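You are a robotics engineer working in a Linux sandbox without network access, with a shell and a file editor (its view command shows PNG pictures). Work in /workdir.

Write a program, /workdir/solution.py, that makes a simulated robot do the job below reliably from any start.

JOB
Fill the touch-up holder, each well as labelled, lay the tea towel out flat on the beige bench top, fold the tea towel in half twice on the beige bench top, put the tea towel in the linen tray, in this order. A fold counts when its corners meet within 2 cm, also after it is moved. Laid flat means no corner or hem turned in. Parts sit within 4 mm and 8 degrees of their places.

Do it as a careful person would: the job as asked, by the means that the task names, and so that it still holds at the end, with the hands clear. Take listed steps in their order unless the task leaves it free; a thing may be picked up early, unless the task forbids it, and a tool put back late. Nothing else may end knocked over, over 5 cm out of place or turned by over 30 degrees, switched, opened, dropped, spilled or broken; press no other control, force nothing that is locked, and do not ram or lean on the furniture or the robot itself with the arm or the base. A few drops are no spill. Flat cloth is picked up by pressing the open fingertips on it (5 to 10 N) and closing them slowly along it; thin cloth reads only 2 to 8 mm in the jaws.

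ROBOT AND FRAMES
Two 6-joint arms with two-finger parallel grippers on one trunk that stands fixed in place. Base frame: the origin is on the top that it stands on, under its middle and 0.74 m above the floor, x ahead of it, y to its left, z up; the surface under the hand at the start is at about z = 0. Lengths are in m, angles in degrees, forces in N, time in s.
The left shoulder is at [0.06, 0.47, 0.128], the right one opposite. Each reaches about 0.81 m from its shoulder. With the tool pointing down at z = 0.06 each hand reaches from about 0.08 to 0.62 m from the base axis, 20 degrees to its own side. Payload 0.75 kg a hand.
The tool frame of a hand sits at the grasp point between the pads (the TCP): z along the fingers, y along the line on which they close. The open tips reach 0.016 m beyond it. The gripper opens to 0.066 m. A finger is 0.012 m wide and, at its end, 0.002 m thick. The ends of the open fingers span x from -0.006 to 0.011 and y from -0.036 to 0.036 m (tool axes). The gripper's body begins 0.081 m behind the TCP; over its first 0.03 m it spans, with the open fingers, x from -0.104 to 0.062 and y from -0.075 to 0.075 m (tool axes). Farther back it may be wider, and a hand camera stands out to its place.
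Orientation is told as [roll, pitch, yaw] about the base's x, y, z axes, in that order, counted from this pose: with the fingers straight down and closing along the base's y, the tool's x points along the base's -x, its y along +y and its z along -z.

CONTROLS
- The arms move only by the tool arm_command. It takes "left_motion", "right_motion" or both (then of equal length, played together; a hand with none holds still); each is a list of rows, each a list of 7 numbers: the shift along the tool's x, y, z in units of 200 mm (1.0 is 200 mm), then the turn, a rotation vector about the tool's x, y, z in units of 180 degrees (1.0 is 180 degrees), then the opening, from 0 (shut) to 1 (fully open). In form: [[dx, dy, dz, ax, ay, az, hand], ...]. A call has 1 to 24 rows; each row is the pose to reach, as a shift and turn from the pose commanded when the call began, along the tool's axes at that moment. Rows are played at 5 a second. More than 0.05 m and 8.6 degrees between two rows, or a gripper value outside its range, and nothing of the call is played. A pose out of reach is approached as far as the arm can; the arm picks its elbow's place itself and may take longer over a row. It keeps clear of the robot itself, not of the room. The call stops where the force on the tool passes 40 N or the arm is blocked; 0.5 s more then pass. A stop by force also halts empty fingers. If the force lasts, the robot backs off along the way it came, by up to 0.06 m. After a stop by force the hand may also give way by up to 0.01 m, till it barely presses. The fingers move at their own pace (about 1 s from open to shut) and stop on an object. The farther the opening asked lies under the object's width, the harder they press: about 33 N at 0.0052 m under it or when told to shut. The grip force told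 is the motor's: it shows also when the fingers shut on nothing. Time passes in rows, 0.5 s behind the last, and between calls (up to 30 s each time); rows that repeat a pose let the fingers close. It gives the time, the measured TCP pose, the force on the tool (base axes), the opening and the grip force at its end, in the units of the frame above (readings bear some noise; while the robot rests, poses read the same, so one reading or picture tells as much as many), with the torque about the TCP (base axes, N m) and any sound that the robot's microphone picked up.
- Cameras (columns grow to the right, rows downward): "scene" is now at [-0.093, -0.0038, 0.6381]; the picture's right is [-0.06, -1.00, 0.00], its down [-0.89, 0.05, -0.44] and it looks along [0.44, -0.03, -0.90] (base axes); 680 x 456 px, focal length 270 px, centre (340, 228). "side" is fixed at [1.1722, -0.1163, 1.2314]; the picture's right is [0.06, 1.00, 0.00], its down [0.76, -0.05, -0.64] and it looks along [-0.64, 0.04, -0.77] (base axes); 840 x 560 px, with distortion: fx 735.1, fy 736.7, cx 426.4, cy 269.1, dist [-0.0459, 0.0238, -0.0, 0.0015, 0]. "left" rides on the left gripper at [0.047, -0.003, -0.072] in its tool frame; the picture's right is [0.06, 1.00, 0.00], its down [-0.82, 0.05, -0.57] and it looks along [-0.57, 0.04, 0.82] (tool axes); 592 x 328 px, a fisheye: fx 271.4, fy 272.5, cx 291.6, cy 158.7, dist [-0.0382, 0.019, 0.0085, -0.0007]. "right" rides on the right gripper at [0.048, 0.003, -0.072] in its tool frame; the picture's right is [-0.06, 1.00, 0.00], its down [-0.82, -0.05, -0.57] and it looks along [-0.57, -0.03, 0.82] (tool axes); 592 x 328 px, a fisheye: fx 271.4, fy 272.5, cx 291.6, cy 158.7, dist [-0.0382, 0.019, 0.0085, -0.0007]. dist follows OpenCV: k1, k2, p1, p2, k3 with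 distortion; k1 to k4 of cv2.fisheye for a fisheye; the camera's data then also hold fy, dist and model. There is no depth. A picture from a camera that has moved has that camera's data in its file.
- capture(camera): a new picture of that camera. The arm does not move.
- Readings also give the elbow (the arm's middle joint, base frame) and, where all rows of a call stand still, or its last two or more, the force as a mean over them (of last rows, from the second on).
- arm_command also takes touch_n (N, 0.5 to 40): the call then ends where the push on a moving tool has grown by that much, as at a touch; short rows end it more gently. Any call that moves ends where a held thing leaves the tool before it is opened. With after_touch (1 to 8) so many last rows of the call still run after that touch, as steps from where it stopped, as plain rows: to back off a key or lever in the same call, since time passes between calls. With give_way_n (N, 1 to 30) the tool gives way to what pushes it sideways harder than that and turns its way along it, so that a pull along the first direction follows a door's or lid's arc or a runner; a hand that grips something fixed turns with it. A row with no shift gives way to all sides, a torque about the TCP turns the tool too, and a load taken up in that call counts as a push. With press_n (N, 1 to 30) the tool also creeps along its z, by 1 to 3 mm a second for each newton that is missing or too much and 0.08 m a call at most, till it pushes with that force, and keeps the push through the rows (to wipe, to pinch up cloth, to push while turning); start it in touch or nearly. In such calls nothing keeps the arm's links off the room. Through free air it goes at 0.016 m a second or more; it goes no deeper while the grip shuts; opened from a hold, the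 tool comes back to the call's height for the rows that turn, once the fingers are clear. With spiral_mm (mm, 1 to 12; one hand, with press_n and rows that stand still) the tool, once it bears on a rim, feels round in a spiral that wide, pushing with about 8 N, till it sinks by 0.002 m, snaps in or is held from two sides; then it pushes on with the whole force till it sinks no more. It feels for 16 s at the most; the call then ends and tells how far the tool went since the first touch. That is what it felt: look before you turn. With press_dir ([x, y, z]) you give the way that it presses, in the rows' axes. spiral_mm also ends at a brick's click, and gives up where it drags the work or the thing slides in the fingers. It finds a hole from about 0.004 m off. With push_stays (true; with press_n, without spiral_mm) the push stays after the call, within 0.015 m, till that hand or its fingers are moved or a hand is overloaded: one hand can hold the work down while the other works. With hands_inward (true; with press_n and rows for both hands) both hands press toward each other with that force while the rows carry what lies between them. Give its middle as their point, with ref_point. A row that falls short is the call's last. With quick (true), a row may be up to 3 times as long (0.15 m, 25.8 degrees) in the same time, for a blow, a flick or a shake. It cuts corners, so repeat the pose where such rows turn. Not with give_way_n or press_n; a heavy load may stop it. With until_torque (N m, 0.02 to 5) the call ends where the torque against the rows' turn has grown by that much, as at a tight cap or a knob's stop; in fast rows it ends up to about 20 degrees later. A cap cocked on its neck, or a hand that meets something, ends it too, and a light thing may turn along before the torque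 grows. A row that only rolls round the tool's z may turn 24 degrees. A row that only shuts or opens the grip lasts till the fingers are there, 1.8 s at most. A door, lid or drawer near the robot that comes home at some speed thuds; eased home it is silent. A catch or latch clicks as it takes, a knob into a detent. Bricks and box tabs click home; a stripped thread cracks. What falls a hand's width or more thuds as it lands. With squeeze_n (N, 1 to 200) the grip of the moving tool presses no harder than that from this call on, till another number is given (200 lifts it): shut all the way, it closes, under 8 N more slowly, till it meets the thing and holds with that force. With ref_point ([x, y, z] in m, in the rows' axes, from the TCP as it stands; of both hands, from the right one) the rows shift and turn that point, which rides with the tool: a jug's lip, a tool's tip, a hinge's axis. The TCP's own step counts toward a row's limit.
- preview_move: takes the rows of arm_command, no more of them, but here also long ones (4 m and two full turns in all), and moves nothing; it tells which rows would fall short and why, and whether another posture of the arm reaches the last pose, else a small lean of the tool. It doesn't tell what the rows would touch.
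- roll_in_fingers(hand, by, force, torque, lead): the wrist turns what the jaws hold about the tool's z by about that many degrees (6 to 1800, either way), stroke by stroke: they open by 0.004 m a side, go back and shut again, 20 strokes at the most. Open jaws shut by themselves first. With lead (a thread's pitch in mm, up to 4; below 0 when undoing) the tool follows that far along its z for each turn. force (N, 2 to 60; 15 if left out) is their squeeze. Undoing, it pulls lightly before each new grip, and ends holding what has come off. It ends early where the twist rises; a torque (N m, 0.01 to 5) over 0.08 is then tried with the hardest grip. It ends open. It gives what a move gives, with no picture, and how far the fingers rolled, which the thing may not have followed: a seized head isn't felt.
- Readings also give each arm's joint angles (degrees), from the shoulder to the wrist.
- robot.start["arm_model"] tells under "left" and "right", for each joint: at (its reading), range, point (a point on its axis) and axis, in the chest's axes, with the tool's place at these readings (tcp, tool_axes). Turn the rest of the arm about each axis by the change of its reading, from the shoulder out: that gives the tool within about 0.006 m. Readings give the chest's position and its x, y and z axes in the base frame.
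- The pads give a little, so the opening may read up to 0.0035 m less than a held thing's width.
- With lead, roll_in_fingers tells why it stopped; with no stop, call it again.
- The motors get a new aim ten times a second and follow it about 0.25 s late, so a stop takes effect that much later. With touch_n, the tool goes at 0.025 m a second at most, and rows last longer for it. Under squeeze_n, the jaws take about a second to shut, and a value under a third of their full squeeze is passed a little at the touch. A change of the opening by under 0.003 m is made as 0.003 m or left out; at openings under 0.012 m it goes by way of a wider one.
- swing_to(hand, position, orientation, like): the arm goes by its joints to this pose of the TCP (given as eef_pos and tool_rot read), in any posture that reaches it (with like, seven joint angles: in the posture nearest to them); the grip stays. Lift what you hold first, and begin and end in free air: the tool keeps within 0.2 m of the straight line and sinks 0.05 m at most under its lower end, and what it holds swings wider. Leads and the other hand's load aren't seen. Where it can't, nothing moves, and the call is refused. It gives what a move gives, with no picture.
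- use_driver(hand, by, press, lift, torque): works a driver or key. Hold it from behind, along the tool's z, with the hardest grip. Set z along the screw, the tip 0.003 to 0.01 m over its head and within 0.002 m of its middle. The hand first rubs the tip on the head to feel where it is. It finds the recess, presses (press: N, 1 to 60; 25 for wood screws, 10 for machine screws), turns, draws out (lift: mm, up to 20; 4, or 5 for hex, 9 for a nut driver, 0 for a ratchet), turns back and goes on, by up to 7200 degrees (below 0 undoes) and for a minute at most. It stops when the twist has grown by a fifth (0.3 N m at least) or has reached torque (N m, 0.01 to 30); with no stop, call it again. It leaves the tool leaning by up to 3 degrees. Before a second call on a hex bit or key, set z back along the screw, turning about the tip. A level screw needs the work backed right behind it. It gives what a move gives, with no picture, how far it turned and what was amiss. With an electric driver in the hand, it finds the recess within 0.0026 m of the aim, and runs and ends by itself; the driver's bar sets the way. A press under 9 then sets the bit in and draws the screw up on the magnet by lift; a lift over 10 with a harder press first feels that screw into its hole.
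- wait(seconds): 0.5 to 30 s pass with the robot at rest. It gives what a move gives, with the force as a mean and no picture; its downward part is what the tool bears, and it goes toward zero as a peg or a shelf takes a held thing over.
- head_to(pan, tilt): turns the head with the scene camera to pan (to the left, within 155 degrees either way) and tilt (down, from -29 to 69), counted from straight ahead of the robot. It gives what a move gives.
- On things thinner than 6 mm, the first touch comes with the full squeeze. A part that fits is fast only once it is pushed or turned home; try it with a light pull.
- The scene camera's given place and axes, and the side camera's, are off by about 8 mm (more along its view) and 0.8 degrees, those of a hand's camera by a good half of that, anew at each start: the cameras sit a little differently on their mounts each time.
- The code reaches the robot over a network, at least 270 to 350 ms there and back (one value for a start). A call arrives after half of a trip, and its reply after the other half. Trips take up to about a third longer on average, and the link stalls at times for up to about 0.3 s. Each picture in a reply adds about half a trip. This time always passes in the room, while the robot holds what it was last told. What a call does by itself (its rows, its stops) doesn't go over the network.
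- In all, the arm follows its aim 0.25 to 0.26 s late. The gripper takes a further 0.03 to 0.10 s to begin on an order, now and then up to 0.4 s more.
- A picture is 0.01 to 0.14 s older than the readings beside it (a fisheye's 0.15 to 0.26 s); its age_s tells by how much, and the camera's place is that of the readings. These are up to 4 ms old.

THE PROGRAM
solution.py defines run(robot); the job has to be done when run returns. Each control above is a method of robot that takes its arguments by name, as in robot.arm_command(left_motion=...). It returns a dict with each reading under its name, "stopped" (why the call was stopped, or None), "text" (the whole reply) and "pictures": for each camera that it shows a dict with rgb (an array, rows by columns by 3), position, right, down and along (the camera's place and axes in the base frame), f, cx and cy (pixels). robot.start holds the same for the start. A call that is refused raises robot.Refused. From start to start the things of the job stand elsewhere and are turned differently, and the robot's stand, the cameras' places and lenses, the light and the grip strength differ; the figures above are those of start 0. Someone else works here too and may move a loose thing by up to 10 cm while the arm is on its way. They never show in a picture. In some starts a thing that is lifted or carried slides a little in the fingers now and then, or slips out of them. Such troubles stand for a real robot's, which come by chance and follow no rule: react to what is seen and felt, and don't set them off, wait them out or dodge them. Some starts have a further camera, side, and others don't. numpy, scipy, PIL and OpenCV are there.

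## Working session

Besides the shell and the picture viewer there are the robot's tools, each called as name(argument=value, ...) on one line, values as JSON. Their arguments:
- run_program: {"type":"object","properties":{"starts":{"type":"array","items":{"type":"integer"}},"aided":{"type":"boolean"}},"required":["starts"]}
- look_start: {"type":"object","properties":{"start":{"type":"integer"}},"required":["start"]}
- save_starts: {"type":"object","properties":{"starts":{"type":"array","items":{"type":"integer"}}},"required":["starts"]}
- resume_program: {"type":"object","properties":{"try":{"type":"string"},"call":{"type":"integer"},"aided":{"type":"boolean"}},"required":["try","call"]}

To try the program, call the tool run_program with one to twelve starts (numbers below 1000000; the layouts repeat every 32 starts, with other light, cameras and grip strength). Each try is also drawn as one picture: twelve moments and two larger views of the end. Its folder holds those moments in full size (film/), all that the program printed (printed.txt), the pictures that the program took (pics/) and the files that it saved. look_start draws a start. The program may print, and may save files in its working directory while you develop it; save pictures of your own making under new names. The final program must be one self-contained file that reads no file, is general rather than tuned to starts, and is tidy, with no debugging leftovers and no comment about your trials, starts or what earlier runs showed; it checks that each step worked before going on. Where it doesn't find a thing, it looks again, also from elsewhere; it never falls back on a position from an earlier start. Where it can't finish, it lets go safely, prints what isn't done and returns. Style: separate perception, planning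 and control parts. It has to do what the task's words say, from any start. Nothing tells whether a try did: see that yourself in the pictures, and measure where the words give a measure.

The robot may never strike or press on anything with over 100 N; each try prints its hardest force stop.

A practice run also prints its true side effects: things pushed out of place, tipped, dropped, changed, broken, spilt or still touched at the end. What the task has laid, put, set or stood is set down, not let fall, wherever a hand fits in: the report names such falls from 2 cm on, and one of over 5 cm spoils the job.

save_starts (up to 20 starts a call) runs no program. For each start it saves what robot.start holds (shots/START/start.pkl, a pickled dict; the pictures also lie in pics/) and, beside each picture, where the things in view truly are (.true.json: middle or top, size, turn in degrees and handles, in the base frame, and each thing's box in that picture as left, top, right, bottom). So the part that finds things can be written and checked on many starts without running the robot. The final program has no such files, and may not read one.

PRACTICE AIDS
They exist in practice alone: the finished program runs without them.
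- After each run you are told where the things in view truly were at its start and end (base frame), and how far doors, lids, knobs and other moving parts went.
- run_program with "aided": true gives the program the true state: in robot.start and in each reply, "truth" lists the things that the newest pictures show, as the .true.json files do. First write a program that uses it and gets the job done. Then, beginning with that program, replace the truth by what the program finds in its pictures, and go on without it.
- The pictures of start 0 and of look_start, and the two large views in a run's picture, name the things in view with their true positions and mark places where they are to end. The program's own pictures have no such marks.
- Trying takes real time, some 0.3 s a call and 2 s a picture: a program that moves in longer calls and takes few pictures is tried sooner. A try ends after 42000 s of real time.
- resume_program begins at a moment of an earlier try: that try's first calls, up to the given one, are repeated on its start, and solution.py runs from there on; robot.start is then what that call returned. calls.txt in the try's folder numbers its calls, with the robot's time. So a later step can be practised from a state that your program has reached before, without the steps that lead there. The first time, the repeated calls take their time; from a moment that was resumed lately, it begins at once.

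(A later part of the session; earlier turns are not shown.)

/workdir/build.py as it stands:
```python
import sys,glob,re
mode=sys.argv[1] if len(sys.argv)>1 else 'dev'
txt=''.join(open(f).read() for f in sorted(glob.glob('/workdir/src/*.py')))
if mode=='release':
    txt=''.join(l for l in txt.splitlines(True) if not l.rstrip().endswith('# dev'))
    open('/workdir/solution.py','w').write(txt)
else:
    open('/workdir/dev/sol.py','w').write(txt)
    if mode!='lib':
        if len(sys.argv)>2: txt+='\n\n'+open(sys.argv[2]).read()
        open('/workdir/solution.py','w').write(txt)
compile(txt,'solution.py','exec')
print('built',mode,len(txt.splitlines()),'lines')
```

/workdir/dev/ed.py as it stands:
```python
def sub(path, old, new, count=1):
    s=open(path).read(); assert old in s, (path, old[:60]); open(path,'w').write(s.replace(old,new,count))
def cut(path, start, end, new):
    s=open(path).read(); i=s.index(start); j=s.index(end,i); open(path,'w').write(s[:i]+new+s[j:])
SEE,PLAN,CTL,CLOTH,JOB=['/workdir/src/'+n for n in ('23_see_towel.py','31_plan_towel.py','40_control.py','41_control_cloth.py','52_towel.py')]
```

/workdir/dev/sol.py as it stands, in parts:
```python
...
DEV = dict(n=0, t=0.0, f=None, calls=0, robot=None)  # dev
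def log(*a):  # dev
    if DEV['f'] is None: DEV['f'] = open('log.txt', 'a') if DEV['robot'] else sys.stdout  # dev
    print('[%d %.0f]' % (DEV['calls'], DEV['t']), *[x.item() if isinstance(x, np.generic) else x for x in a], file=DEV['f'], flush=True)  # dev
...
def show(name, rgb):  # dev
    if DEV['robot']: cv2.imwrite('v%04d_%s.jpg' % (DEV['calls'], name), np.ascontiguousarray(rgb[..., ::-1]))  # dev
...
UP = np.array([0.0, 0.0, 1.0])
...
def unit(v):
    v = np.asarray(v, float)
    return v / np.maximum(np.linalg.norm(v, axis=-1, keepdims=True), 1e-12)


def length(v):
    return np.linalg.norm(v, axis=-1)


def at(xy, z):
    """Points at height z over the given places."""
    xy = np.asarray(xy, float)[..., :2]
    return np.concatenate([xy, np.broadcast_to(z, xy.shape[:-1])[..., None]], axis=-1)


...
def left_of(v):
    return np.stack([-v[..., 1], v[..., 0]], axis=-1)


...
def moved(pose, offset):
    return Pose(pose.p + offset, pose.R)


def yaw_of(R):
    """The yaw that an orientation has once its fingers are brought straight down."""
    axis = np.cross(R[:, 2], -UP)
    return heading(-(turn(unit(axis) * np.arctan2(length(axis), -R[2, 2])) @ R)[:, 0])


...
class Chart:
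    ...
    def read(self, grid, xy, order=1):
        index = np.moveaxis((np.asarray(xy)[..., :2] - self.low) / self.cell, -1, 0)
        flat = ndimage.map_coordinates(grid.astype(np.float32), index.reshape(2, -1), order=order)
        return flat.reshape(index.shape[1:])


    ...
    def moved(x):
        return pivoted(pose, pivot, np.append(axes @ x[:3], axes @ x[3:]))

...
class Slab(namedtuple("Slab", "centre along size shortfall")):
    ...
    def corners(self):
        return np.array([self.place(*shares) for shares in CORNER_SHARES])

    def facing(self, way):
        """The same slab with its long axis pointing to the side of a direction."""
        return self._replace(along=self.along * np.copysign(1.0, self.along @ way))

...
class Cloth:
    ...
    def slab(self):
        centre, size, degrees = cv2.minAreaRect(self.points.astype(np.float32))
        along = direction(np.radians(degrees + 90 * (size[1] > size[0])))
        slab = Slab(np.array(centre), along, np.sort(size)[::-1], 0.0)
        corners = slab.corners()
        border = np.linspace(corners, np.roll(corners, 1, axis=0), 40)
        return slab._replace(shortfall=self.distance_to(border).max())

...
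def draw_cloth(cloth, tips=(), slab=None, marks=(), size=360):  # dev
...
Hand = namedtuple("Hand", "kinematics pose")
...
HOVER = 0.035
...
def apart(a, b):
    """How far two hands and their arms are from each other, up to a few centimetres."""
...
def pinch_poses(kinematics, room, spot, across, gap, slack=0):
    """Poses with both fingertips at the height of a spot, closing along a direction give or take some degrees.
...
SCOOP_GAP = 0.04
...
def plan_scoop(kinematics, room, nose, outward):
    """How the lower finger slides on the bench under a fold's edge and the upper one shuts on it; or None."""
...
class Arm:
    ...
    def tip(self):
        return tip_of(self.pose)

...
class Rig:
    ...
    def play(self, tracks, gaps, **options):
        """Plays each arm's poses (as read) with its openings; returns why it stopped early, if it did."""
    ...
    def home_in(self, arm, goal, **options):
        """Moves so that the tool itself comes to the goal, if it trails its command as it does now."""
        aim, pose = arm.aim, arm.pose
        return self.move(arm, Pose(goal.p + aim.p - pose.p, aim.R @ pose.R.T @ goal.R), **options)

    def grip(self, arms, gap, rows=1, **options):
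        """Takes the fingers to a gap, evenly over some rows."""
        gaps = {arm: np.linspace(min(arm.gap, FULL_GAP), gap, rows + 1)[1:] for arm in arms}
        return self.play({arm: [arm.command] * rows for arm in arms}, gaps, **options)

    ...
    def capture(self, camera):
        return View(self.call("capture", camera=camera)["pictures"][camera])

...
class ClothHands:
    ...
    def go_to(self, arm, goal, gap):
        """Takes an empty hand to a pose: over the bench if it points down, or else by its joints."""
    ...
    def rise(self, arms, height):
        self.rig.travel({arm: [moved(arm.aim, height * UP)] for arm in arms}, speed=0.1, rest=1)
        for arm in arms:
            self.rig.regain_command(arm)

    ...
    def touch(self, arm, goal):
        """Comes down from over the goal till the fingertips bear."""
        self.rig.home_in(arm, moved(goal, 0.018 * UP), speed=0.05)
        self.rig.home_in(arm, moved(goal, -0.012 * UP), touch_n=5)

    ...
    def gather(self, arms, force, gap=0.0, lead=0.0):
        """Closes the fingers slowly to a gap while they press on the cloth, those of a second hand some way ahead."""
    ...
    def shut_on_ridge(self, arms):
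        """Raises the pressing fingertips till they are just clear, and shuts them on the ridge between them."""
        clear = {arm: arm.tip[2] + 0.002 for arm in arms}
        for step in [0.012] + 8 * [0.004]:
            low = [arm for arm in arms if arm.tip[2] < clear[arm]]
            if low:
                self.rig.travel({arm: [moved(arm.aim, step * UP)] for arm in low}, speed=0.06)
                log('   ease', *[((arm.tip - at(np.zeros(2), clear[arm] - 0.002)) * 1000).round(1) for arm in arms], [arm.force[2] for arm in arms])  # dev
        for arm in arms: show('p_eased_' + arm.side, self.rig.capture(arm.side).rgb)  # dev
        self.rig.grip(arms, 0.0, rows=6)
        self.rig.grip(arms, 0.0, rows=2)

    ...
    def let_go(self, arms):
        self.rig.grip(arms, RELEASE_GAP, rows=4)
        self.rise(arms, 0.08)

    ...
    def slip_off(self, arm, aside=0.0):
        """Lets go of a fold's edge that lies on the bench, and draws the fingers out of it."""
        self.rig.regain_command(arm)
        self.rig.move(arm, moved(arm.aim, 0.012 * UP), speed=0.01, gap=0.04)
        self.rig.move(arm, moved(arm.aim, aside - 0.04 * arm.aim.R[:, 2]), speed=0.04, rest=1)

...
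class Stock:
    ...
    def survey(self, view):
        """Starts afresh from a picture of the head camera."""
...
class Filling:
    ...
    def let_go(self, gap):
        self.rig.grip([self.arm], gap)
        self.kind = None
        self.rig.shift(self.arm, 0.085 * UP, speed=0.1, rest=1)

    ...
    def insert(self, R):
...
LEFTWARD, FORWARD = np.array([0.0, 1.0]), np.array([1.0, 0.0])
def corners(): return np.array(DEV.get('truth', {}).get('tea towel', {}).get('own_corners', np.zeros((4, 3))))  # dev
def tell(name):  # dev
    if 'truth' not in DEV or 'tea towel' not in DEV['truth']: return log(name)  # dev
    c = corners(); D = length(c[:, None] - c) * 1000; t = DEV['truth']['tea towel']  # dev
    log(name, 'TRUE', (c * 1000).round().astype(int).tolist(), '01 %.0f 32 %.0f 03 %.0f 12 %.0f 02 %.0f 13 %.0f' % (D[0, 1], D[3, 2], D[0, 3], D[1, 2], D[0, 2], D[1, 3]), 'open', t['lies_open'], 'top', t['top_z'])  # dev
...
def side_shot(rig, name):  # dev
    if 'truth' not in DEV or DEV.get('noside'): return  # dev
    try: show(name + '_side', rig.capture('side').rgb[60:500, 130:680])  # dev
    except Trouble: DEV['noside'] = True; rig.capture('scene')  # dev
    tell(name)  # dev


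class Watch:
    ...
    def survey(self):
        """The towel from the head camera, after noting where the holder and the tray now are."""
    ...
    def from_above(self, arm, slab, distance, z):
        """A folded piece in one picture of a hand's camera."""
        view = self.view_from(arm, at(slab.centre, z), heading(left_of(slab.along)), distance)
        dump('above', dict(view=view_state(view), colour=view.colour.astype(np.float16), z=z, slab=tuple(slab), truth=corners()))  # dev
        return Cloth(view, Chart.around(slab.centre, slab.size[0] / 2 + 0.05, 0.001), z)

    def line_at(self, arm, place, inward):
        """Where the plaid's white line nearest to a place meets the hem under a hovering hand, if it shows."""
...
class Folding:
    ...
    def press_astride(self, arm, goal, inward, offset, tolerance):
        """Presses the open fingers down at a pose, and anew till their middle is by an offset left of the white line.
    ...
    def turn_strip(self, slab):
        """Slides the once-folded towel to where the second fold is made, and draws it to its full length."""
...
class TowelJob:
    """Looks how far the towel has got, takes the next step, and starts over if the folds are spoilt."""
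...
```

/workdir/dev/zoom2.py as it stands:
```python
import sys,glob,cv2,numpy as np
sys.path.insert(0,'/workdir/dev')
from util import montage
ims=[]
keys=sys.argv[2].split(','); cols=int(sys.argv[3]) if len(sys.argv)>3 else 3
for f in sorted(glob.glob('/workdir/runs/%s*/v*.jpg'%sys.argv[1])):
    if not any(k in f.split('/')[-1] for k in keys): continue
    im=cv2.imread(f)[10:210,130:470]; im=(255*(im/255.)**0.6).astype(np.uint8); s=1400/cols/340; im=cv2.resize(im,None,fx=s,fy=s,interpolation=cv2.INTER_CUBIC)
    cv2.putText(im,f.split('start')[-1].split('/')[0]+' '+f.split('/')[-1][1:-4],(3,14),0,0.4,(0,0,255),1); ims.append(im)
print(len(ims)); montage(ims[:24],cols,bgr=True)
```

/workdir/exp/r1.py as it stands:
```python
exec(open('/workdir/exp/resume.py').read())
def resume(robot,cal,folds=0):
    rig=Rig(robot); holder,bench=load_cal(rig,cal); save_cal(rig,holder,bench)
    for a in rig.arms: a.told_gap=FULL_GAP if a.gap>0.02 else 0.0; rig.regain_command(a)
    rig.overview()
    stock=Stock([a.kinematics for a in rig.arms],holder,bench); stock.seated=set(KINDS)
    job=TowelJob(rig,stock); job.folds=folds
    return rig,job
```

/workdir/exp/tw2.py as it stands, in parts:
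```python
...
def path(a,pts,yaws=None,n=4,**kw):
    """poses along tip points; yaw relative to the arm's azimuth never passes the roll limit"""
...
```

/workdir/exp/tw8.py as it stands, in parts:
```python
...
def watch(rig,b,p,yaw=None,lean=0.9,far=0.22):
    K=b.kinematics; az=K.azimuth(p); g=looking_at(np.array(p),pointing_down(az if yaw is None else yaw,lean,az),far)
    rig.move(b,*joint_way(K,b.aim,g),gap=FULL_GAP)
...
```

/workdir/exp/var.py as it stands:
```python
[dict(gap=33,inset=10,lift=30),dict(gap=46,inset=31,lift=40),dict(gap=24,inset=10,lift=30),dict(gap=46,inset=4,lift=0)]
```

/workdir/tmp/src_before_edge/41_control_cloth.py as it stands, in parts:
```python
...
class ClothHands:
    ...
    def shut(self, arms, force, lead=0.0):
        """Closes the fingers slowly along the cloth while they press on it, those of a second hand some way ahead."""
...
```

```bash
cd /workdir && cat src/23_see_towel.py | sed -n 1,215p
```

```text
# ======================================================================================
# Perception: the towel and the tray
# ======================================================================================

TOWEL_SIZE = np.array([0.435, 0.295])
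PLAID_PITCH = 0.040
TRAY_HALF = np.array([0.1485, 0.1185])
TRAY_HEIGHT = 0.030
TRAY_FLOOR = 0.004
SHARP_CORNER, BLUNT_CORNER = np.radians([100, 120])
CORNER_SHARES = ((1, 1), (-1, 1), (-1, -1), (1, -1))

Tip = namedtuple("Tip", "p inward angle")


class Slab(namedtuple("Slab", "centre along size shortfall")):
    """The rectangle round a piece of cloth; shortfall is the farthest that the cloth stays inside its border."""

    def place(self, along, across):
        """The point at these shares, from -1 to 1, of the half length and the half width."""
        return self.centre + (along * self.size[0] * self.along + across * self.size[1] * left_of(self.along)) / 2

    def corners(self):
        return np.array([self.place(*shares) for shares in CORNER_SHARES])

    def facing(self, way):
        """The same slab with its long axis pointing to the side of a direction."""
        return self._replace(along=self.along * np.copysign(1.0, self.along @ way))

    def pose(self):
        return flat_pose(self.centre, heading(self.along))


class Cloth:
    """The towel in a view, drawn on a level plane as if seen from straight above."""

    def __init__(self, view, chart, z=0.003):
        self.chart = chart
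        colours, self.seen = chart.draw(view, view.colour, z)
        self.colours = colours * self.seen[..., None]
        blue, _ = blue_tint(self.colours)
        near_blue = ndimage.distance_transform_edt(blue < 0.04) * chart.cell < 0.008
        labels, _ = ndimage.label(ndimage.binary_opening((blue > -0.07) & near_blue & self.seen))
        blue_areas = np.bincount(labels[(blue > 0.04) & (labels > 0)], minlength=labels.max() + 1) * chart.cell ** 2
        self.mask = ndimage.binary_fill_holes(blue_areas[labels] > max(0.0006, 0.15 * blue_areas.max()))
        self.points = chart.places[self.mask]
        self.area = len(self.points) * chart.cell ** 2
        DEV['cloth'] = self  # dev

    def tip_near(self, place, outward, reach=0.05):
        """The point of cloth that sticks out most near a place, or None if there is no cloth."""
        radius = 0.035
        points = self.points[length(self.points - place) < reach + radius]
        if (length(points - place) < reach).sum() < 20:
            return None
        for _ in range(4):
            near = points[length(points - place) < reach]
            ahead = near @ outward
            tip = near[ahead > ahead.max() - 0.001].mean(axis=0)
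            behind = points[length(points - tip) < radius]
            outward = unit(tip - behind.mean(axis=0))
        return Tip(tip, -outward, 2 * len(behind) * (self.chart.cell / radius) ** 2)

    def corner_near(self, place, inward):
        """A corner by the sharp edge of its blue, with its angle just behind the tip; None if there is no cloth."""
        cell, depth = self.chart.cell, 0.01
        bridged = ndimage.distance_transform_edt(blue_tint(self.colours)[0] < 0.04) * cell < 0.006
        tight = self.mask & ndimage.binary_fill_holes(ndimage.distance_transform_edt(bridged) * cell > 0.0055)
        points = self.chart.places[tight & (length(self.chart.places - place) < 0.08)]
        if len(points) < 200:
            return None
        behind = points @ inward - (points @ inward).min()
        angle = 2 * np.arctan((behind < depth).sum() * (cell / depth) ** 2)
        return Tip(points[behind < 0.0015].mean(axis=0), inward, angle)

    def tips(self):
        """The corners of the outline."""
        cells = int(0.03 / self.chart.cell)
        disc = (length(np.stack(np.indices((2 * cells + 1,) * 2), axis=-1) - cells) <= cells).astype(np.float32)
        hidden_cloth = ~self.seen & (ndimage.distance_transform_edt(~self.mask) * self.chart.cell < 0.011)
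        share = cv2.filter2D((self.mask | hidden_cloth).astype(np.float32), -1, disc / disc.sum())
        share[~self.mask] = 1.0
        tips = []
        for place in self.chart.places[(share == ndimage.minimum_filter(share, 2 * cells + 1)) & (share < 0.42)]:
            around = self.points[length(self.points - place) < 0.03].mean(axis=0)
            tip = self.tip_near(place, unit(place - around), 0.02)
            if tip and all(length(tip.p - other.p) > 0.02 for other in tips):
                tips.append(tip)
        return tips

    def distance_to(self, places):
        """How far places are from the cloth; nil where they are hidden."""
        return self.chart.read(ndimage.distance_transform_edt(self.seen & ~self.mask) * self.chart.cell, places)

    def reach(self, place, way, inward):
        """How far the cloth goes on along a way from a place on its hem; None if its end is hidden."""
        steps = np.arange(0.06, 0.17, self.chart.cell)
        lines = place + np.arange(0.0, 0.04, 0.005)[:, None, None] * inward + steps[:, None] * way
        covered, seen = (self.chart.read(layer, lines) > 0.5 for layer in (self.mask, self.seen))
        _, ends = np.nonzero(covered[:, :-2] & ~covered[:, 1:-1] & seen[:, 2:])
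        return np.median(steps[ends]) if len(ends) > 2 else None

    def slab(self):
        centre, size, degrees = cv2.minAreaRect(self.points.astype(np.float32))
        along = direction(np.radians(degrees + 90 * (size[1] > size[0])))
        slab = Slab(np.array(centre), along, np.sort(size)[::-1], 0.0)
        corners = slab.corners()
        border = np.linspace(corners, np.roll(corners, 1, axis=0), 40)
        return slab._replace(shortfall=self.distance_to(border).max())

    def redness(self):
        """Where the plaid's white lines are."""
        return self.colours[..., 0] / np.maximum(self.colours[..., 2], 1.0)

    def weave_along(self, way, region):
        """The share of the pattern in a region of the chart that comes from lines about along a direction."""
        inner = region & ndimage.binary_erosion(self.mask, iterations=int(0.004 / self.chart.cell))
        if inner.sum() * self.chart.cell ** 2 < 0.004:
            return 0.0
        places, values = self.chart.places[inner], self.redness[inner] - self.redness[inner].mean()

        def share(slant):
            across = places @ left_of(direction(heading(way) + slant))
            rows = ((across - across.min()) / 0.003).astype(int)
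            return (np.bincount(rows, values) ** 2 / np.maximum(np.bincount(rows), 1)).sum() / (values @ values)

        return max(map(share, np.radians(np.arange(-8, 9, 2))))

    def white_line(self, place, inward, depths):
        """A point abreast of a place and the direction of the plaid's nearest white line that runs inward; or None."""
        offsets = np.arange(-PLAID_PITCH / 2, PLAID_PITCH / 2, 0.00025)
        inner = ndimage.binary_erosion(self.mask & self.seen, iterations=int(0.003 / self.chart.cell))
        best = (0.12, None)
        for slant in np.radians(np.arange(-8, 9)):
            way = direction(heading(inward) + slant)
            places = place + offsets[:, None, None] * left_of(way) + np.arange(*depths, 0.002)[:, None] * way
            valid = self.chart.read(inner, places) > 0.99
            count = valid.sum(axis=1)
            profile = (self.chart.read(self.redness, places) * valid).sum(axis=1) / np.maximum(count, 1)
            if (count > 8).mean() > 0.5:
                rise = ndimage.gaussian_filter1d(np.where(count > 8, profile - np.median(profile[count > 8]), 0.0), 8)
                if rise.max() > best[0]:
                    best = (rise.max(), (place + offsets[rise.argmax()] * left_of(way), way))
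        return best[1]

    def line_at_hem(self, place, inward):
        """Where the plaid's white line that runs inward from near a place meets the hem; None if none shows."""
        found = self.white_line(place, inward, (0.008, 0.07))
        if found is None:
            return None
        line = found[0] + np.arange(-0.03, 0.03, 0.0005)[:, None] * found[1]
        covered = self.chart.read(self.mask, line) > 0.5
        return line[covered.argmax()] if covered.any() and not covered[0] else None


Hem = namedtuple("Hem", "fault left right far")


def hem_between(left, right, middle, fault=0.0):
    """A long hem; it is a far one if it lies beyond the cloth's middle."""
    blunt = sum(abs(tip.angle - SHARP_CORNER) for tip in (left, right))
    fault += 0.5 * max(TOWEL_SIZE[0] - length(left.p - right.p), 0.0) + 0.02 * blunt
    return Hem(fault, left, right, (middle - right.p) @ left_of(left.p - right.p) > 0)


def long_hems(cloth):
    """The pairs of tips that look like the ends of a long hem which lies uppermost."""
    hems = []
    for left, right in itertools.combinations(sorted(cloth.tips(), key=lambda tip: -tip.p[1]), 2):
        span, hem = length(left.p - right.p), unit(left.p - right.p)
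        if 0.34 < span < TOWEL_SIZE[0] + 0.025 and hem[1] > 0.45 and cloth.area > 0.052:
            inside = (cloth.chart.places - right.p) @ left_of(hem)
            inside *= np.sign(inside[cloth.mask].mean())
            outside = (inside[cloth.mask] < -0.025).mean()
            midway = np.abs((cloth.chart.places - right.p) @ hem - span / 2) < 0.25 * span
            weave = cloth.weave_along(hem, midway & (inside > 0.005) & (inside < 0.06))
            log('   hem? span %.3f outside %.2f weave %.2f' % (span, outside, weave), off(left.p), off(right.p))  # dev
            if outside < 0.36 and weave > 0.13 and inside[cloth.mask].max() > 0.175:
                hems.append(hem_between(left, right, cloth.points.mean(axis=0), -0.3 * min(weave, 0.35)))
    return hems


def lies_flat(tips):
    """Whether these four corners are sharp and as far apart as the towel is long and wide."""
    places = np.array([tip.p for tip in tips])
    short = np.tile(TOWEL_SIZE, 2) - length(places - np.roll(places, -1, axis=0))
    log('  short', (short * 1000).round(), 'angles', np.degrees([c.angle for c in tips]).round())  # dev
    return (np.abs(short) < [0.026, 0.020] * 2).all() and max(tip.angle for tip in tips) < BLUNT_CORNER


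class Drape:
    """The towel in a level view, as it hangs under a point."""

    def __init__(self, view, top):
        self.eye, self.top = view.pose.p, top
        rays = view.rays(np.stack(np.indices(view.blocked.shape)[::-1], axis=-1))
        toward = np.abs(wrap(heading(rays.T).T - heading(top - self.eye))) < 0.7
        blue, violet = blue_tint(ndimage.gaussian_filter(view.colour, (1, 1, 0)))
        blue[~toward | (view.blocked > 0)] = -1.0
        cyan = (blue > 0.03) & (violet < 0.51)
        mask = (blue > -0.015) & (ndimage.distance_transform_edt(~cyan) < 28)
        labels, _ = ndimage.label(ndimage.distance_transform_edt(~mask) < 7)
        sizes = np.bincount(labels[cyan], minlength=labels.max() + 1)
        body = sizes[labels] >= max(sizes.max(), 300)
        by_finger = ndimage.binary_dilation(view.blocked, iterations=3) & (rays[..., 2] > 0.05)
        cut_off = np.isin(labels, labels[by_finger & (ndimage.distance_transform_edt(~body) < 100)])
        mask &= body | (cut_off & (sizes[labels] > 4))
        self.rays = rays[mask]
        im = np.where(view.blocked[..., None] > 0, view.rgb // 2, view.rgb).astype(np.uint8); im[mask ^ ndimage.binary_erosion(mask)] = (255, 0, 0)  # dev
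        for c in view.project(corners()): cv2.circle(im, (int(np.clip(c[0], -99, 999)), int(np.clip(c[1], -99, 999))), 3, (255, 0, 255), 1)  # dev
        show('drape', im); dump('drape', dict(view=view_state(view), top=top, truth=corners())); self.im = im; self.view = view  # dev
```

```bash
cd /workdir && python3 - <<'EOF'
import glob,re,numpy as np
for d in sorted(glob.glob('runs/08[2-9]*')):
    try: L=open(d+'/log.txt').read().split('\n')
    except: continue
    st=None
    for i,l in enumerate(L):
        if re.search(r'\] strip TRUE',l):
            c=np.array(eval(re.search(r'TRUE (\[\[.*?\]\])',l).group(1))); top=(0,3) if c[0,2]+c[3,2]>c[1,2]+c[2,2] else (1,2); low=(1,2) if top==(0,3) else (0,3)
            far=max(top,key=lambda i:c[i,0]); st='AB'[far%2]+str(far); dx=(c[list(low),0].mean()-c[list(top),0].mean()); dy=(c[list(low),1].mean()-c[list(top),1].mean()); A={}; cb=None; lev={}
        if st and 'CENTRE' in l: cb=l.split('line')[1].split()[0]
        if st and 'ASTRIDE' in l: w=l.split('ASTRIDE')[1].split(); A.setdefault(w[0],[]).append(w[1])
        if st and ' level ' in l:
            w=l.split('level')[1].split(); lev[w[0]]=w[w.index('at')-1]
        if st and 'SHUT' in l:
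            res=''
            for k in L[i+1:i+40]:
                if 'fold_down TRUE' in k: res=max(map(int,re.search(r'01 .* 13 \d+',k).group(0).split()[1::2])); break
                if 'TROUBLE' in k: res='abort'; break
            print(d[5:],st,'low-top dx %.0f dy %.0f'%(dx,dy),'centre',cb,'L',A.get('left',[None])[-1],lev.get('left'),'R',A.get('right',[None])[-1],l.split('SHUT')[1][:18],res); st=None
EOF
```

```text
082_start34 A0 low-top dx -8 dy 2 centre 3.4 L 3.2 0.08/-0.46/7 R -2.0  [0.0026, 0.0029] abort
082_start34 A0 low-top dx -0 dy -2 centre 8.0 L 2.0 0.25/0.01/9 R -2.0  [0.0036, 0.0034] 20
082_start37 A0 low-top dx -1 dy -10 centre 10.4 L 4.2 0.26/-0.24/7 R -1.2  [0.0024, 0.003] abort
082_start37 B1 low-top dx 2 dy 12 centre 7.8 L 2.2 0.27/0.33/9 R -2.5  [0.0022, 0.0064] abort
082_start37 A0 low-top dx -2 dy -11 centre 10.1 L 0.0 0.28/-0.32/7 R 0.0  [0.0026, 0.003] abort
082_start37 A0 low-top dx -2 dy -12 centre 7.1 L 2.2 0.36/-0.31/7 R 0.0  [0.0024, 0.0034] abort
082_start37 A0 low-top dx -2 dy -11 centre 12.0 L 1.2 0.30/-0.37/8 R 0.2  [0.0051, 0.0035] 89
082_start38 A0 low-top dx -2 dy -3 centre 3.2 L 1.0 0.06/-0.37/8 R -2.0  [0.0057, 0.0034] 23
082_start40 B1 low-top dx -3 dy -1 centre 3.2 L 0.2 -0.05/-0.43/9 R -2.0  [0.0051, 0.0055] 22
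082_start43 B3 low-top dx 0 dy -3 centre -4.4 L -0.5 0.39/0.23/8 R 1.5  [0.0066, 0.003] 19
082_start52 B1 low-top dx -1 dy -3 centre 1.6 L 3.0 0.49/-0.35/8 R -2.0  [0.0087, 0.0038] 19
082_start54 A0 low-top dx -10 dy 11 centre 2.3 L 0.8 0.65/0.40/10 R -0.8  [0.0019, 0.0028] abort
082_start54 A0 low-top dx -6 dy 6 centre 5.1 L 0.5 0.56/-0.03/10 R -1.3  [0.0025, 0.0028] abort
082_start54 A0 low-top dx -8 dy 4 centre -3.2 L 1.0 0.27/0.24/11 R 0.2  [0.0025, 0.0037] abort
082_start54 A0 low-top dx -2 dy -4 centre -3.8 L -0.5 0.34/0.50/10 R 1.0  [0.0028, 0.0028] abort
084_start39 A0 low-top dx 2 dy 1 centre 2.7 L 0.7 0.30/-0.48/8 R -2.5  [0.0024, 0.0032] abort
084_start39 A0 low-top dx 2 dy 1 centre -3.7 L 1.0 -0.57/0.04/8 R 0.7  [0.0064, 0.004] 11
088_start33 B1 low-top dx -2 dy 2 centre 2.9 L 0.7 0.36/-0.05/9 R 0.0  [0.0025, 0.0037] abort
088_start33 B1 low-top dx -2 dy 0 centre 7.6 L 1.0 -0.28/0.39/9 R -1.0  [0.005, 0.0047] 29
088_start36 B1 low-top dx -0 dy 0 centre 1.6 L 0.7 -0.43/0.18/7 R -1.0  [0.0047, 0.0034] 13
088_start37 B1 low-top dx 1 dy 2 centre 3.6 L 0.0 0.14/0.46/11 R -3.0  [0.0034, 0.0043] 8
088_start38 A0 low-top dx -2 dy 2 centre 1.5 L 0.5 0.13/-0.30/8 R -1.3  [0.0049, 0.0034] 12
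088_start39 A0 low-top dx -2 dy 4 centre 1.9 L -0.5 0.06/-0.22/9 R 0.7  [0.0048, 0.0036] 10
088_start41 A0 low-top dx 6 dy -1 centre 4.0 L 1.5 0.01/0.21/10 R -2.5  [0.0024, 0.0036] abort
088_start41 A0 low-top dx 6 dy -1 centre 3.2 L 1.0 0.31/-0.27/8 R 0.3  [0.0028, 0.0028] abort
089_start35 B1 low-top dx 1 dy 2 centre 4.3 L 3.0 -0.63/-0.34/10 R -0.5  [0.0042, 0.0067] 9
089_start42 B1 low-top dx -0 dy 2 centre 2.3 L 1.0 -0.17/-0.06/10 R -2.8  [0.0066, 0.0043] 28
089_start44 A0 low-top dx -4 dy 2 centre -0.3 L -0.7 -0.08/0.31/8 R -1.0  [0.0038, 0.0032] 28
089_start45 A0 low-top dx -2 dy 2 centre 1.7 L 0.7 -0.13/0.07/9 R -0.2  [0.0024, 0.0036] 111
089_start47 B1 low-top dx 4 dy 2 centre 1.4 L 2.0 -0.18/0.07/9 R -1.5  [0.0027, 0.0034] 136
089_start49 A0 low-top dx 0 dy 0 centre 0.2 L -1.3 0.23/-0.13/5 R 0.5  [0.0029, 0.0027] 149
089_start51 A0 low-top dx 1 dy 6 centre -0.7 L -2.0 0.42/0.04/8 R 2.5  [0.0037, 0.0034] 114
089_start57 A0 low-top dx 0 dy 4 centre 1.3 L 1.0 0.29/-0.08/7 R -2.0  [0.0024, 0.0027] 139
089_start60 A0 low-top dx -4 dy 4 centre 2.2 L 2.7 0.10/0.02/7 R -1.5  [0.0027, 0.0032] 114
```

```bash
cd /workdir && cat > exp/x7lib.py <<'EOF'
import glob,traceback
def cam(rig,arm,name): show(name+'_'+arm.side, rig.capture(arm.side).rgb)
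def trial(job,slab,P,n):
    self=job.folding; rig=self.rig; L,R=arms=rig.arms; hands=self.hands; gap=P['gap']/1000
    ends=np.array([slab.place(0,1),slab.place(0,-1)]); inwards=unit(ends[::-1]-ends)
    opts=[list(pinch_poses(a.kinematics,hands.room,at(e+i/1000*w,0.001),left_of(inwards[0]),gap)) for a,e,i,w in zip(arms,ends,(P['inset'],11),inwards)]
    pairs=sorted(itertools.product(*opts),key=lambda p:p[0][0]+p[1][0]+0.3*(p[0][1].R[1,0]*P.get('cam',1)<0))
    poses=next(((l,r) for (_,l),(_,r) in pairs if apart(Hand(L.kinematics,l),Hand(R.kinematics,r))>0.018),None)
    if poses is None: return log('NOPLAN',P)
    def press(i):
        place = self.watch.line_at(arms[i], ends[i], inwards[i])+(1,-1)[i]*offset*left_of(inwards[i])
        self.press_astride(arms[i], moved(poses[i], at(place - ends[i], 0.0)), inwards[i], (1,-1)[i]*offset, (0.003,0.004)[i])
        return (arms[i].tip[:2]-place)@inwards[i]
    c0=corners(); offset=0.003*np.sign(c0[0,0]-c0[3,0])
    if P.get('scoop'):
        hands.go_to(R, moved(poses[1], HOVER * UP), gap); press(1)
        sc=plan_scoop(L.kinematics,hands.room,ends[0],inwards[1])
        if sc is None: log('NOPLAN',P); return hands.rise([R],0.05)
        hands.go_to(L, moved(sc.before, HOVER * UP), SCOOP_GAP); hands.touch(L, sc.before)
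        rig.grip([L], SCOOP_GAP, rows=3, press_n=P['force'], press_dir=L.down)
        shares = np.arange(1, 9) / 8
        for k in range(2):
            ahead = at(sc.under.p - L.pose.p, 0.0)*(0.7,1)[k]
            rig.play({L: [moved(L.command, s * ahead) for s in shares]}, {L: [SCOOP_GAP] * 8}, press_n=P['force'], press_dir=L.down); cam(rig,L,'p%d_s%d'%(n,k))
        rig.play({L: [moved(L.command, s * (sc.shut.p - sc.under.p)) for s in shares]}, {L: SCOOP_GAP * (1 - shares)}); rig.grip([L],0.0,rows=3)
        cam(rig,L,'p%d_0'%n); side_shot(rig,'scooped'); log('TRIAL',n,P,'| %.1f'%(L.gap*1000))
        hands.slip_off(L); hands.rise(arms,0.05); return
    for arm, pose in zip(arms, poses): hands.go_to(arm, moved(pose, HOVER * UP), gap)
    ins=press(0); press(1)
    if P['force']!=7: rig.grip(arms[:1],gap,rows=5,press_n=P['force'],press_dir=L.down,push_stays=True)
    c0=corners(); order=arms if P['lead']>=0 else arms[::-1]
    hands.gather(order,P['force'],gap-0.032,abs(P['lead'])/1000); f=L.force[2]; cam(rig,L,'p%d_g'%n)
    if P['ease']: hands.shut_on_ridge(arms)
    else: hands.gather(order,P['force'])
    cam(rig,L,'p%d_0'%n); rig.capture('scene'); c=corners()
    top=[0,3] if DEV.setdefault('topA',c0[0,2]+c0[3,2]>c0[1,2]+c0[2,2]) else [1,2]; low=[1,2] if top==[0,3] else [0,3]
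    d=length(c-L.tip)*1000
    log('TRIAL',n,P,'| %.1f %.1f'%(L.gap*1000,R.gap*1000),'| ins %.0f f %.0f yaw %.0f lean %.0f'%(ins*1000,f,np.degrees(yaw_of(L.pose.R)),np.degrees(np.arccos(-L.pose.R[2,2]))),'AB'[top[0]],'top',d[top].round(),'low',d[low].round(),'pairs %.0f %.0f was %.0f %.0f'%tuple(1000*length(x[a]-x[b]) for x in (c,c0) for a,b in ((0,1),(3,2))))
    if P['ease']:
        for a in arms: rig.home_in(a,moved(a.pose,-0.015*UP),touch_n=4)
    rig.grip(arms, 0.046, rows=10, press_n=5); hands.rise(arms,0.05)
def trials(job,rough,plist,until):
    n=0
    for P in plist:
      try:
        for k in range(2):
            if DEV['t']>until: return
            if n or k: job.folding.turn_strip(rough._replace(size=np.minimum(rough.size,[0.42,1])))
            cloth=job.watch.from_above(job.rig.left,rough,0.28,0.005); slab=rough=cloth.slab().facing(FORWARD)
            show('strip', draw_cloth(cloth, slab=slab, marks=corners())); tell('strip'); log('  size', (slab.size * 1000).round(), 'shortfall %.0f' % (slab.shortfall * 1000))
            if slab.size[1]>0.2: return
            if slab.size[0]>0.42: break
        n+=1; trial(job,slab,P,n)
      except Trouble as t:
        log('TROUBLE',t); job.let_go(); n+=1
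EOF
cat > exp/x7.py <<'EOF'
exec(open('/workdir/exp/r1.py').read())
exec(open('/workdir/exp/x7lib.py').read())
def run(robot):
    try:
        rig,job=resume(robot,glob.glob('/workdir/runs/089_start57/*cal.pkl')[0],1)
        trials(job,job.watch.survey().slab(),eval(open('/workdir/exp/var.py').read()),1e9)
    except Exception: log('CRASH',traceback.format_exc())
EOF
echo "[dict(gap=52,inset=62,lead=10,force=7,ease=0),dict(gap=52,inset=12,scoop=1,force=4),dict(gap=52,inset=12,lead=-12,force=14,ease=1)]" > exp/var.py
python3 - <<'EOF'
import sys; sys.path.insert(0,'/workdir/dev')
from ed import *
sub(CLOTH,"        for arm in arms: show('p_eased_' + arm.side, self.rig.capture(arm.side).rgb)  # dev\n","")
EOF
python3 build.py dev exp/x7.py
```

```text
built dev 3296 lines
```

resume_program(try="089_start57", call=495, aided=true)

```text
start 57: the program ran to its end; ended at 1099 s after 102 calls; force stops 0; side effects: none; picture: runs/097_start57/film.png
truly, at the start (base frame, m): cleaner bottle middle [0.229, 0.003, 0.053], turned -155.0 degrees; swab tube middle [0.187, 0.341, 0.043], turned 61.0 degrees; cavity paint pot middle [0.213, 0.203, 0.03], turned -113.0 degrees; primer pot middle [0.072, 0.094, 0.03], turned 124.0 degrees; thinner bottle middle [0.241, 0.087, 0.04], turned 11.0 degrees; polish jar middle [0.106, 0.016, 0.028], turned 103.0 degrees; grease pot middle [0.089, 0.256, 0.028], turned 150.0 degrees; brush tube middle [0.074, 0.32, 0.043], turned -172.0 degrees; sanding paste pot middle [0.33, 0.254, 0.028], turned -92.0 degrees; tea towel middle [0.437, -0.105, 0.022], its own corners [[0.431, -0.142, 0.001], [0.332, -0.193, 0.015], [0.477, -0.003, 0.001], [0.537, -0.145, 0.001]], 22% lying open; beige bench top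 top [0.26, -0.12, 0.0], turned 90.0 degrees; tray top [0.41, -0.515, 0.004], turned 90.0 degrees; touch-up holder middle [0.475, 0.22, 0.016], turned 90.0 degrees; linen tray middle [0.41, -0.515, 0.015], turned 90.0 degrees
truly, at the end (base frame, m): cleaner bottle middle [0.409, 0.161, 0.059], turned -126.0 degrees; swab tube middle [0.409, 0.221, 0.049], turned 73.0 degrees; cavity paint pot middle [0.409, 0.28, 0.036], turned -81.0 degrees; primer pot middle [0.471, 0.159, 0.036], turned 176.0 degrees; thinner bottle middle [0.47, 0.22, 0.046], turned 26.0 degrees; polish jar middle [0.472, 0.279, 0.034], turned 113.0 degrees; grease pot middle [0.532, 0.16, 0.034], turned -140.0 degrees; brush tube middle [0.531, 0.219, 0.049], turned -111.0 degrees; sanding paste pot middle [0.532, 0.278, 0.034], turned -75.0 degrees; tea towel middle [0.307, -0.081, 0.003], its own corners [[0.517, -0.051, 0.006], [0.52, -0.049, 0.001], [0.113, 0.019, 0.001], [0.115, 0.013, 0.004]], 49% lying open; beige bench top top [0.26, -0.12, 0.0], turned 90.0 degrees; tray top [0.41, -0.515, 0.004], turned 90.0 degrees; touch-up holder middle [0.476, 0.22, 0.016], turned 90.0 degrees; linen tray middle [0.41, -0.515, 0.015], turned 90.0 degrees
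```

```bash
cd /workdir && grep "TRIAL\|CRASH\|NOPLAN\|TROUBLE\|ASTRIDE\| size\|Error\|scooped" runs/097_start57/log.txt | cut -c1-260 && python3 dev/zoom2.py 097 _p1,_p2,_p3 3
```

```text
[6 916]   size [428. 151.] shortfall 13
[15 932]   ASTRIDE left 7.8 want 3.0 by joints [4.7 7.9]
[22 942]   ASTRIDE left 1.5 want 3.0 by joints [-3.5  1.5]
[28 950]   ASTRIDE right -3.5 want -3.0 by joints [-2.4  6.6]
[33 969] TRIAL 1 {'gap': 52, 'inset': 62, 'lead': 10, 'force': 7, 'ease': 0} | 8.2 2.7 | ins 64 f 11 yaw -99 lean 28 A top [197. 194.] low [201. 198.] pairs 7 7 was 6 7
[49 1002]   size [423. 158.] shortfall 32
[52 1009] TROUBLE the right arm was stopped on its way
[64 1032]   size [431. 148.] shortfall 9
[73 1049]   ASTRIDE left 4.5 want 3.0 by joints [3.  2.9]
[80 1058]   ASTRIDE right -4.0 want -3.0 by joints [-1.1  3. ]
[96 1083] TRIAL 4 {'gap': 52, 'inset': 12, 'lead': -12, 'force': 14, 'ease': 1} | 4.0 2.9 | ins 15 f 19 yaw -97 lean 25 A top [194. 195.] low [197. 198.] pairs 6 7 was 6 7
2
```

```bash
cd /workdir && grep -B4 -A1 "TROUBLE" runs/097_start57/log.txt | cut -c1-260 && python3 dev/zoom2.py 097 _p1,_p2,_p3,_p4 2
```

```text
[49 1002] strip TRUE [[525, -66, 6], [528, -65, 1], [103, 16, 1], [106, 10, 4]] 01 6 32 7 03 426 12 433 02 430 13 429 open 0.49 top 0.021
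[49 1002]   size [423. 158.] shortfall 32
[49 1002]    tight transfer 0.011
[51 1008]    SHORT ['row 5 (row 5: the arm would meet the other arm; short by 0.018 m and 9.0 degrees)']
[52 1009] TROUBLE the right arm was stopped on its way
[52 1009]    tight transfer 0.008
4
```

View /workdir/tmp/a.png

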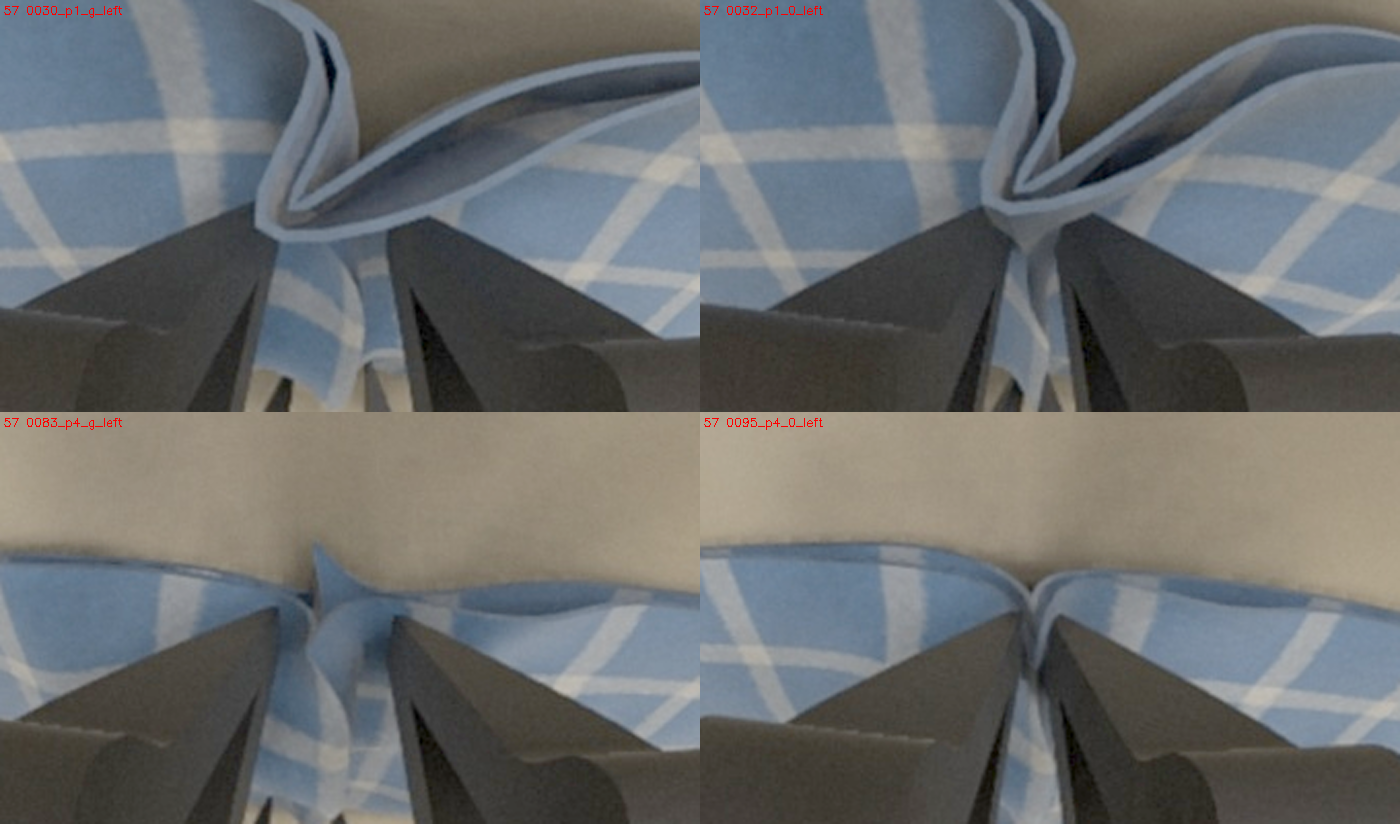

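```bash
cd /workdir && cat > exp/x8.py <<'EOF'
exec(open('/workdir/exp/x7lib.py').read())
DEV.update(cap=1400)
class Done(BaseException): pass
def fold_again(job,rough):
    if abs(rough.along[0])<0.97: return job.folding.turn_strip(rough)
    rng=np.random.default_rng(int(DEV['t']*1000))
    def levels(v):
        while True: yield from [v[i] for i in rng.permutation(len(v))]
    F=dict(gap=levels([50,54]),lead=levels([-12,-12,0,10]),inset=levels([12,12,42,60]),force=levels([7,14]),ease=levels([0,1,1]))
    trials(job,rough,({k:next(v) for k,v in F.items()} for _ in range(30)),1750)
    raise Done
TowelJob.fold_again=fold_again
_run=run
def run(robot):
    try: _run(robot)
    except Done: pass
    except Exception: log('CRASH',traceback.format_exc())
EOF
python3 build.py dev exp/x8.py
```

```text
built dev 3306 lines
```

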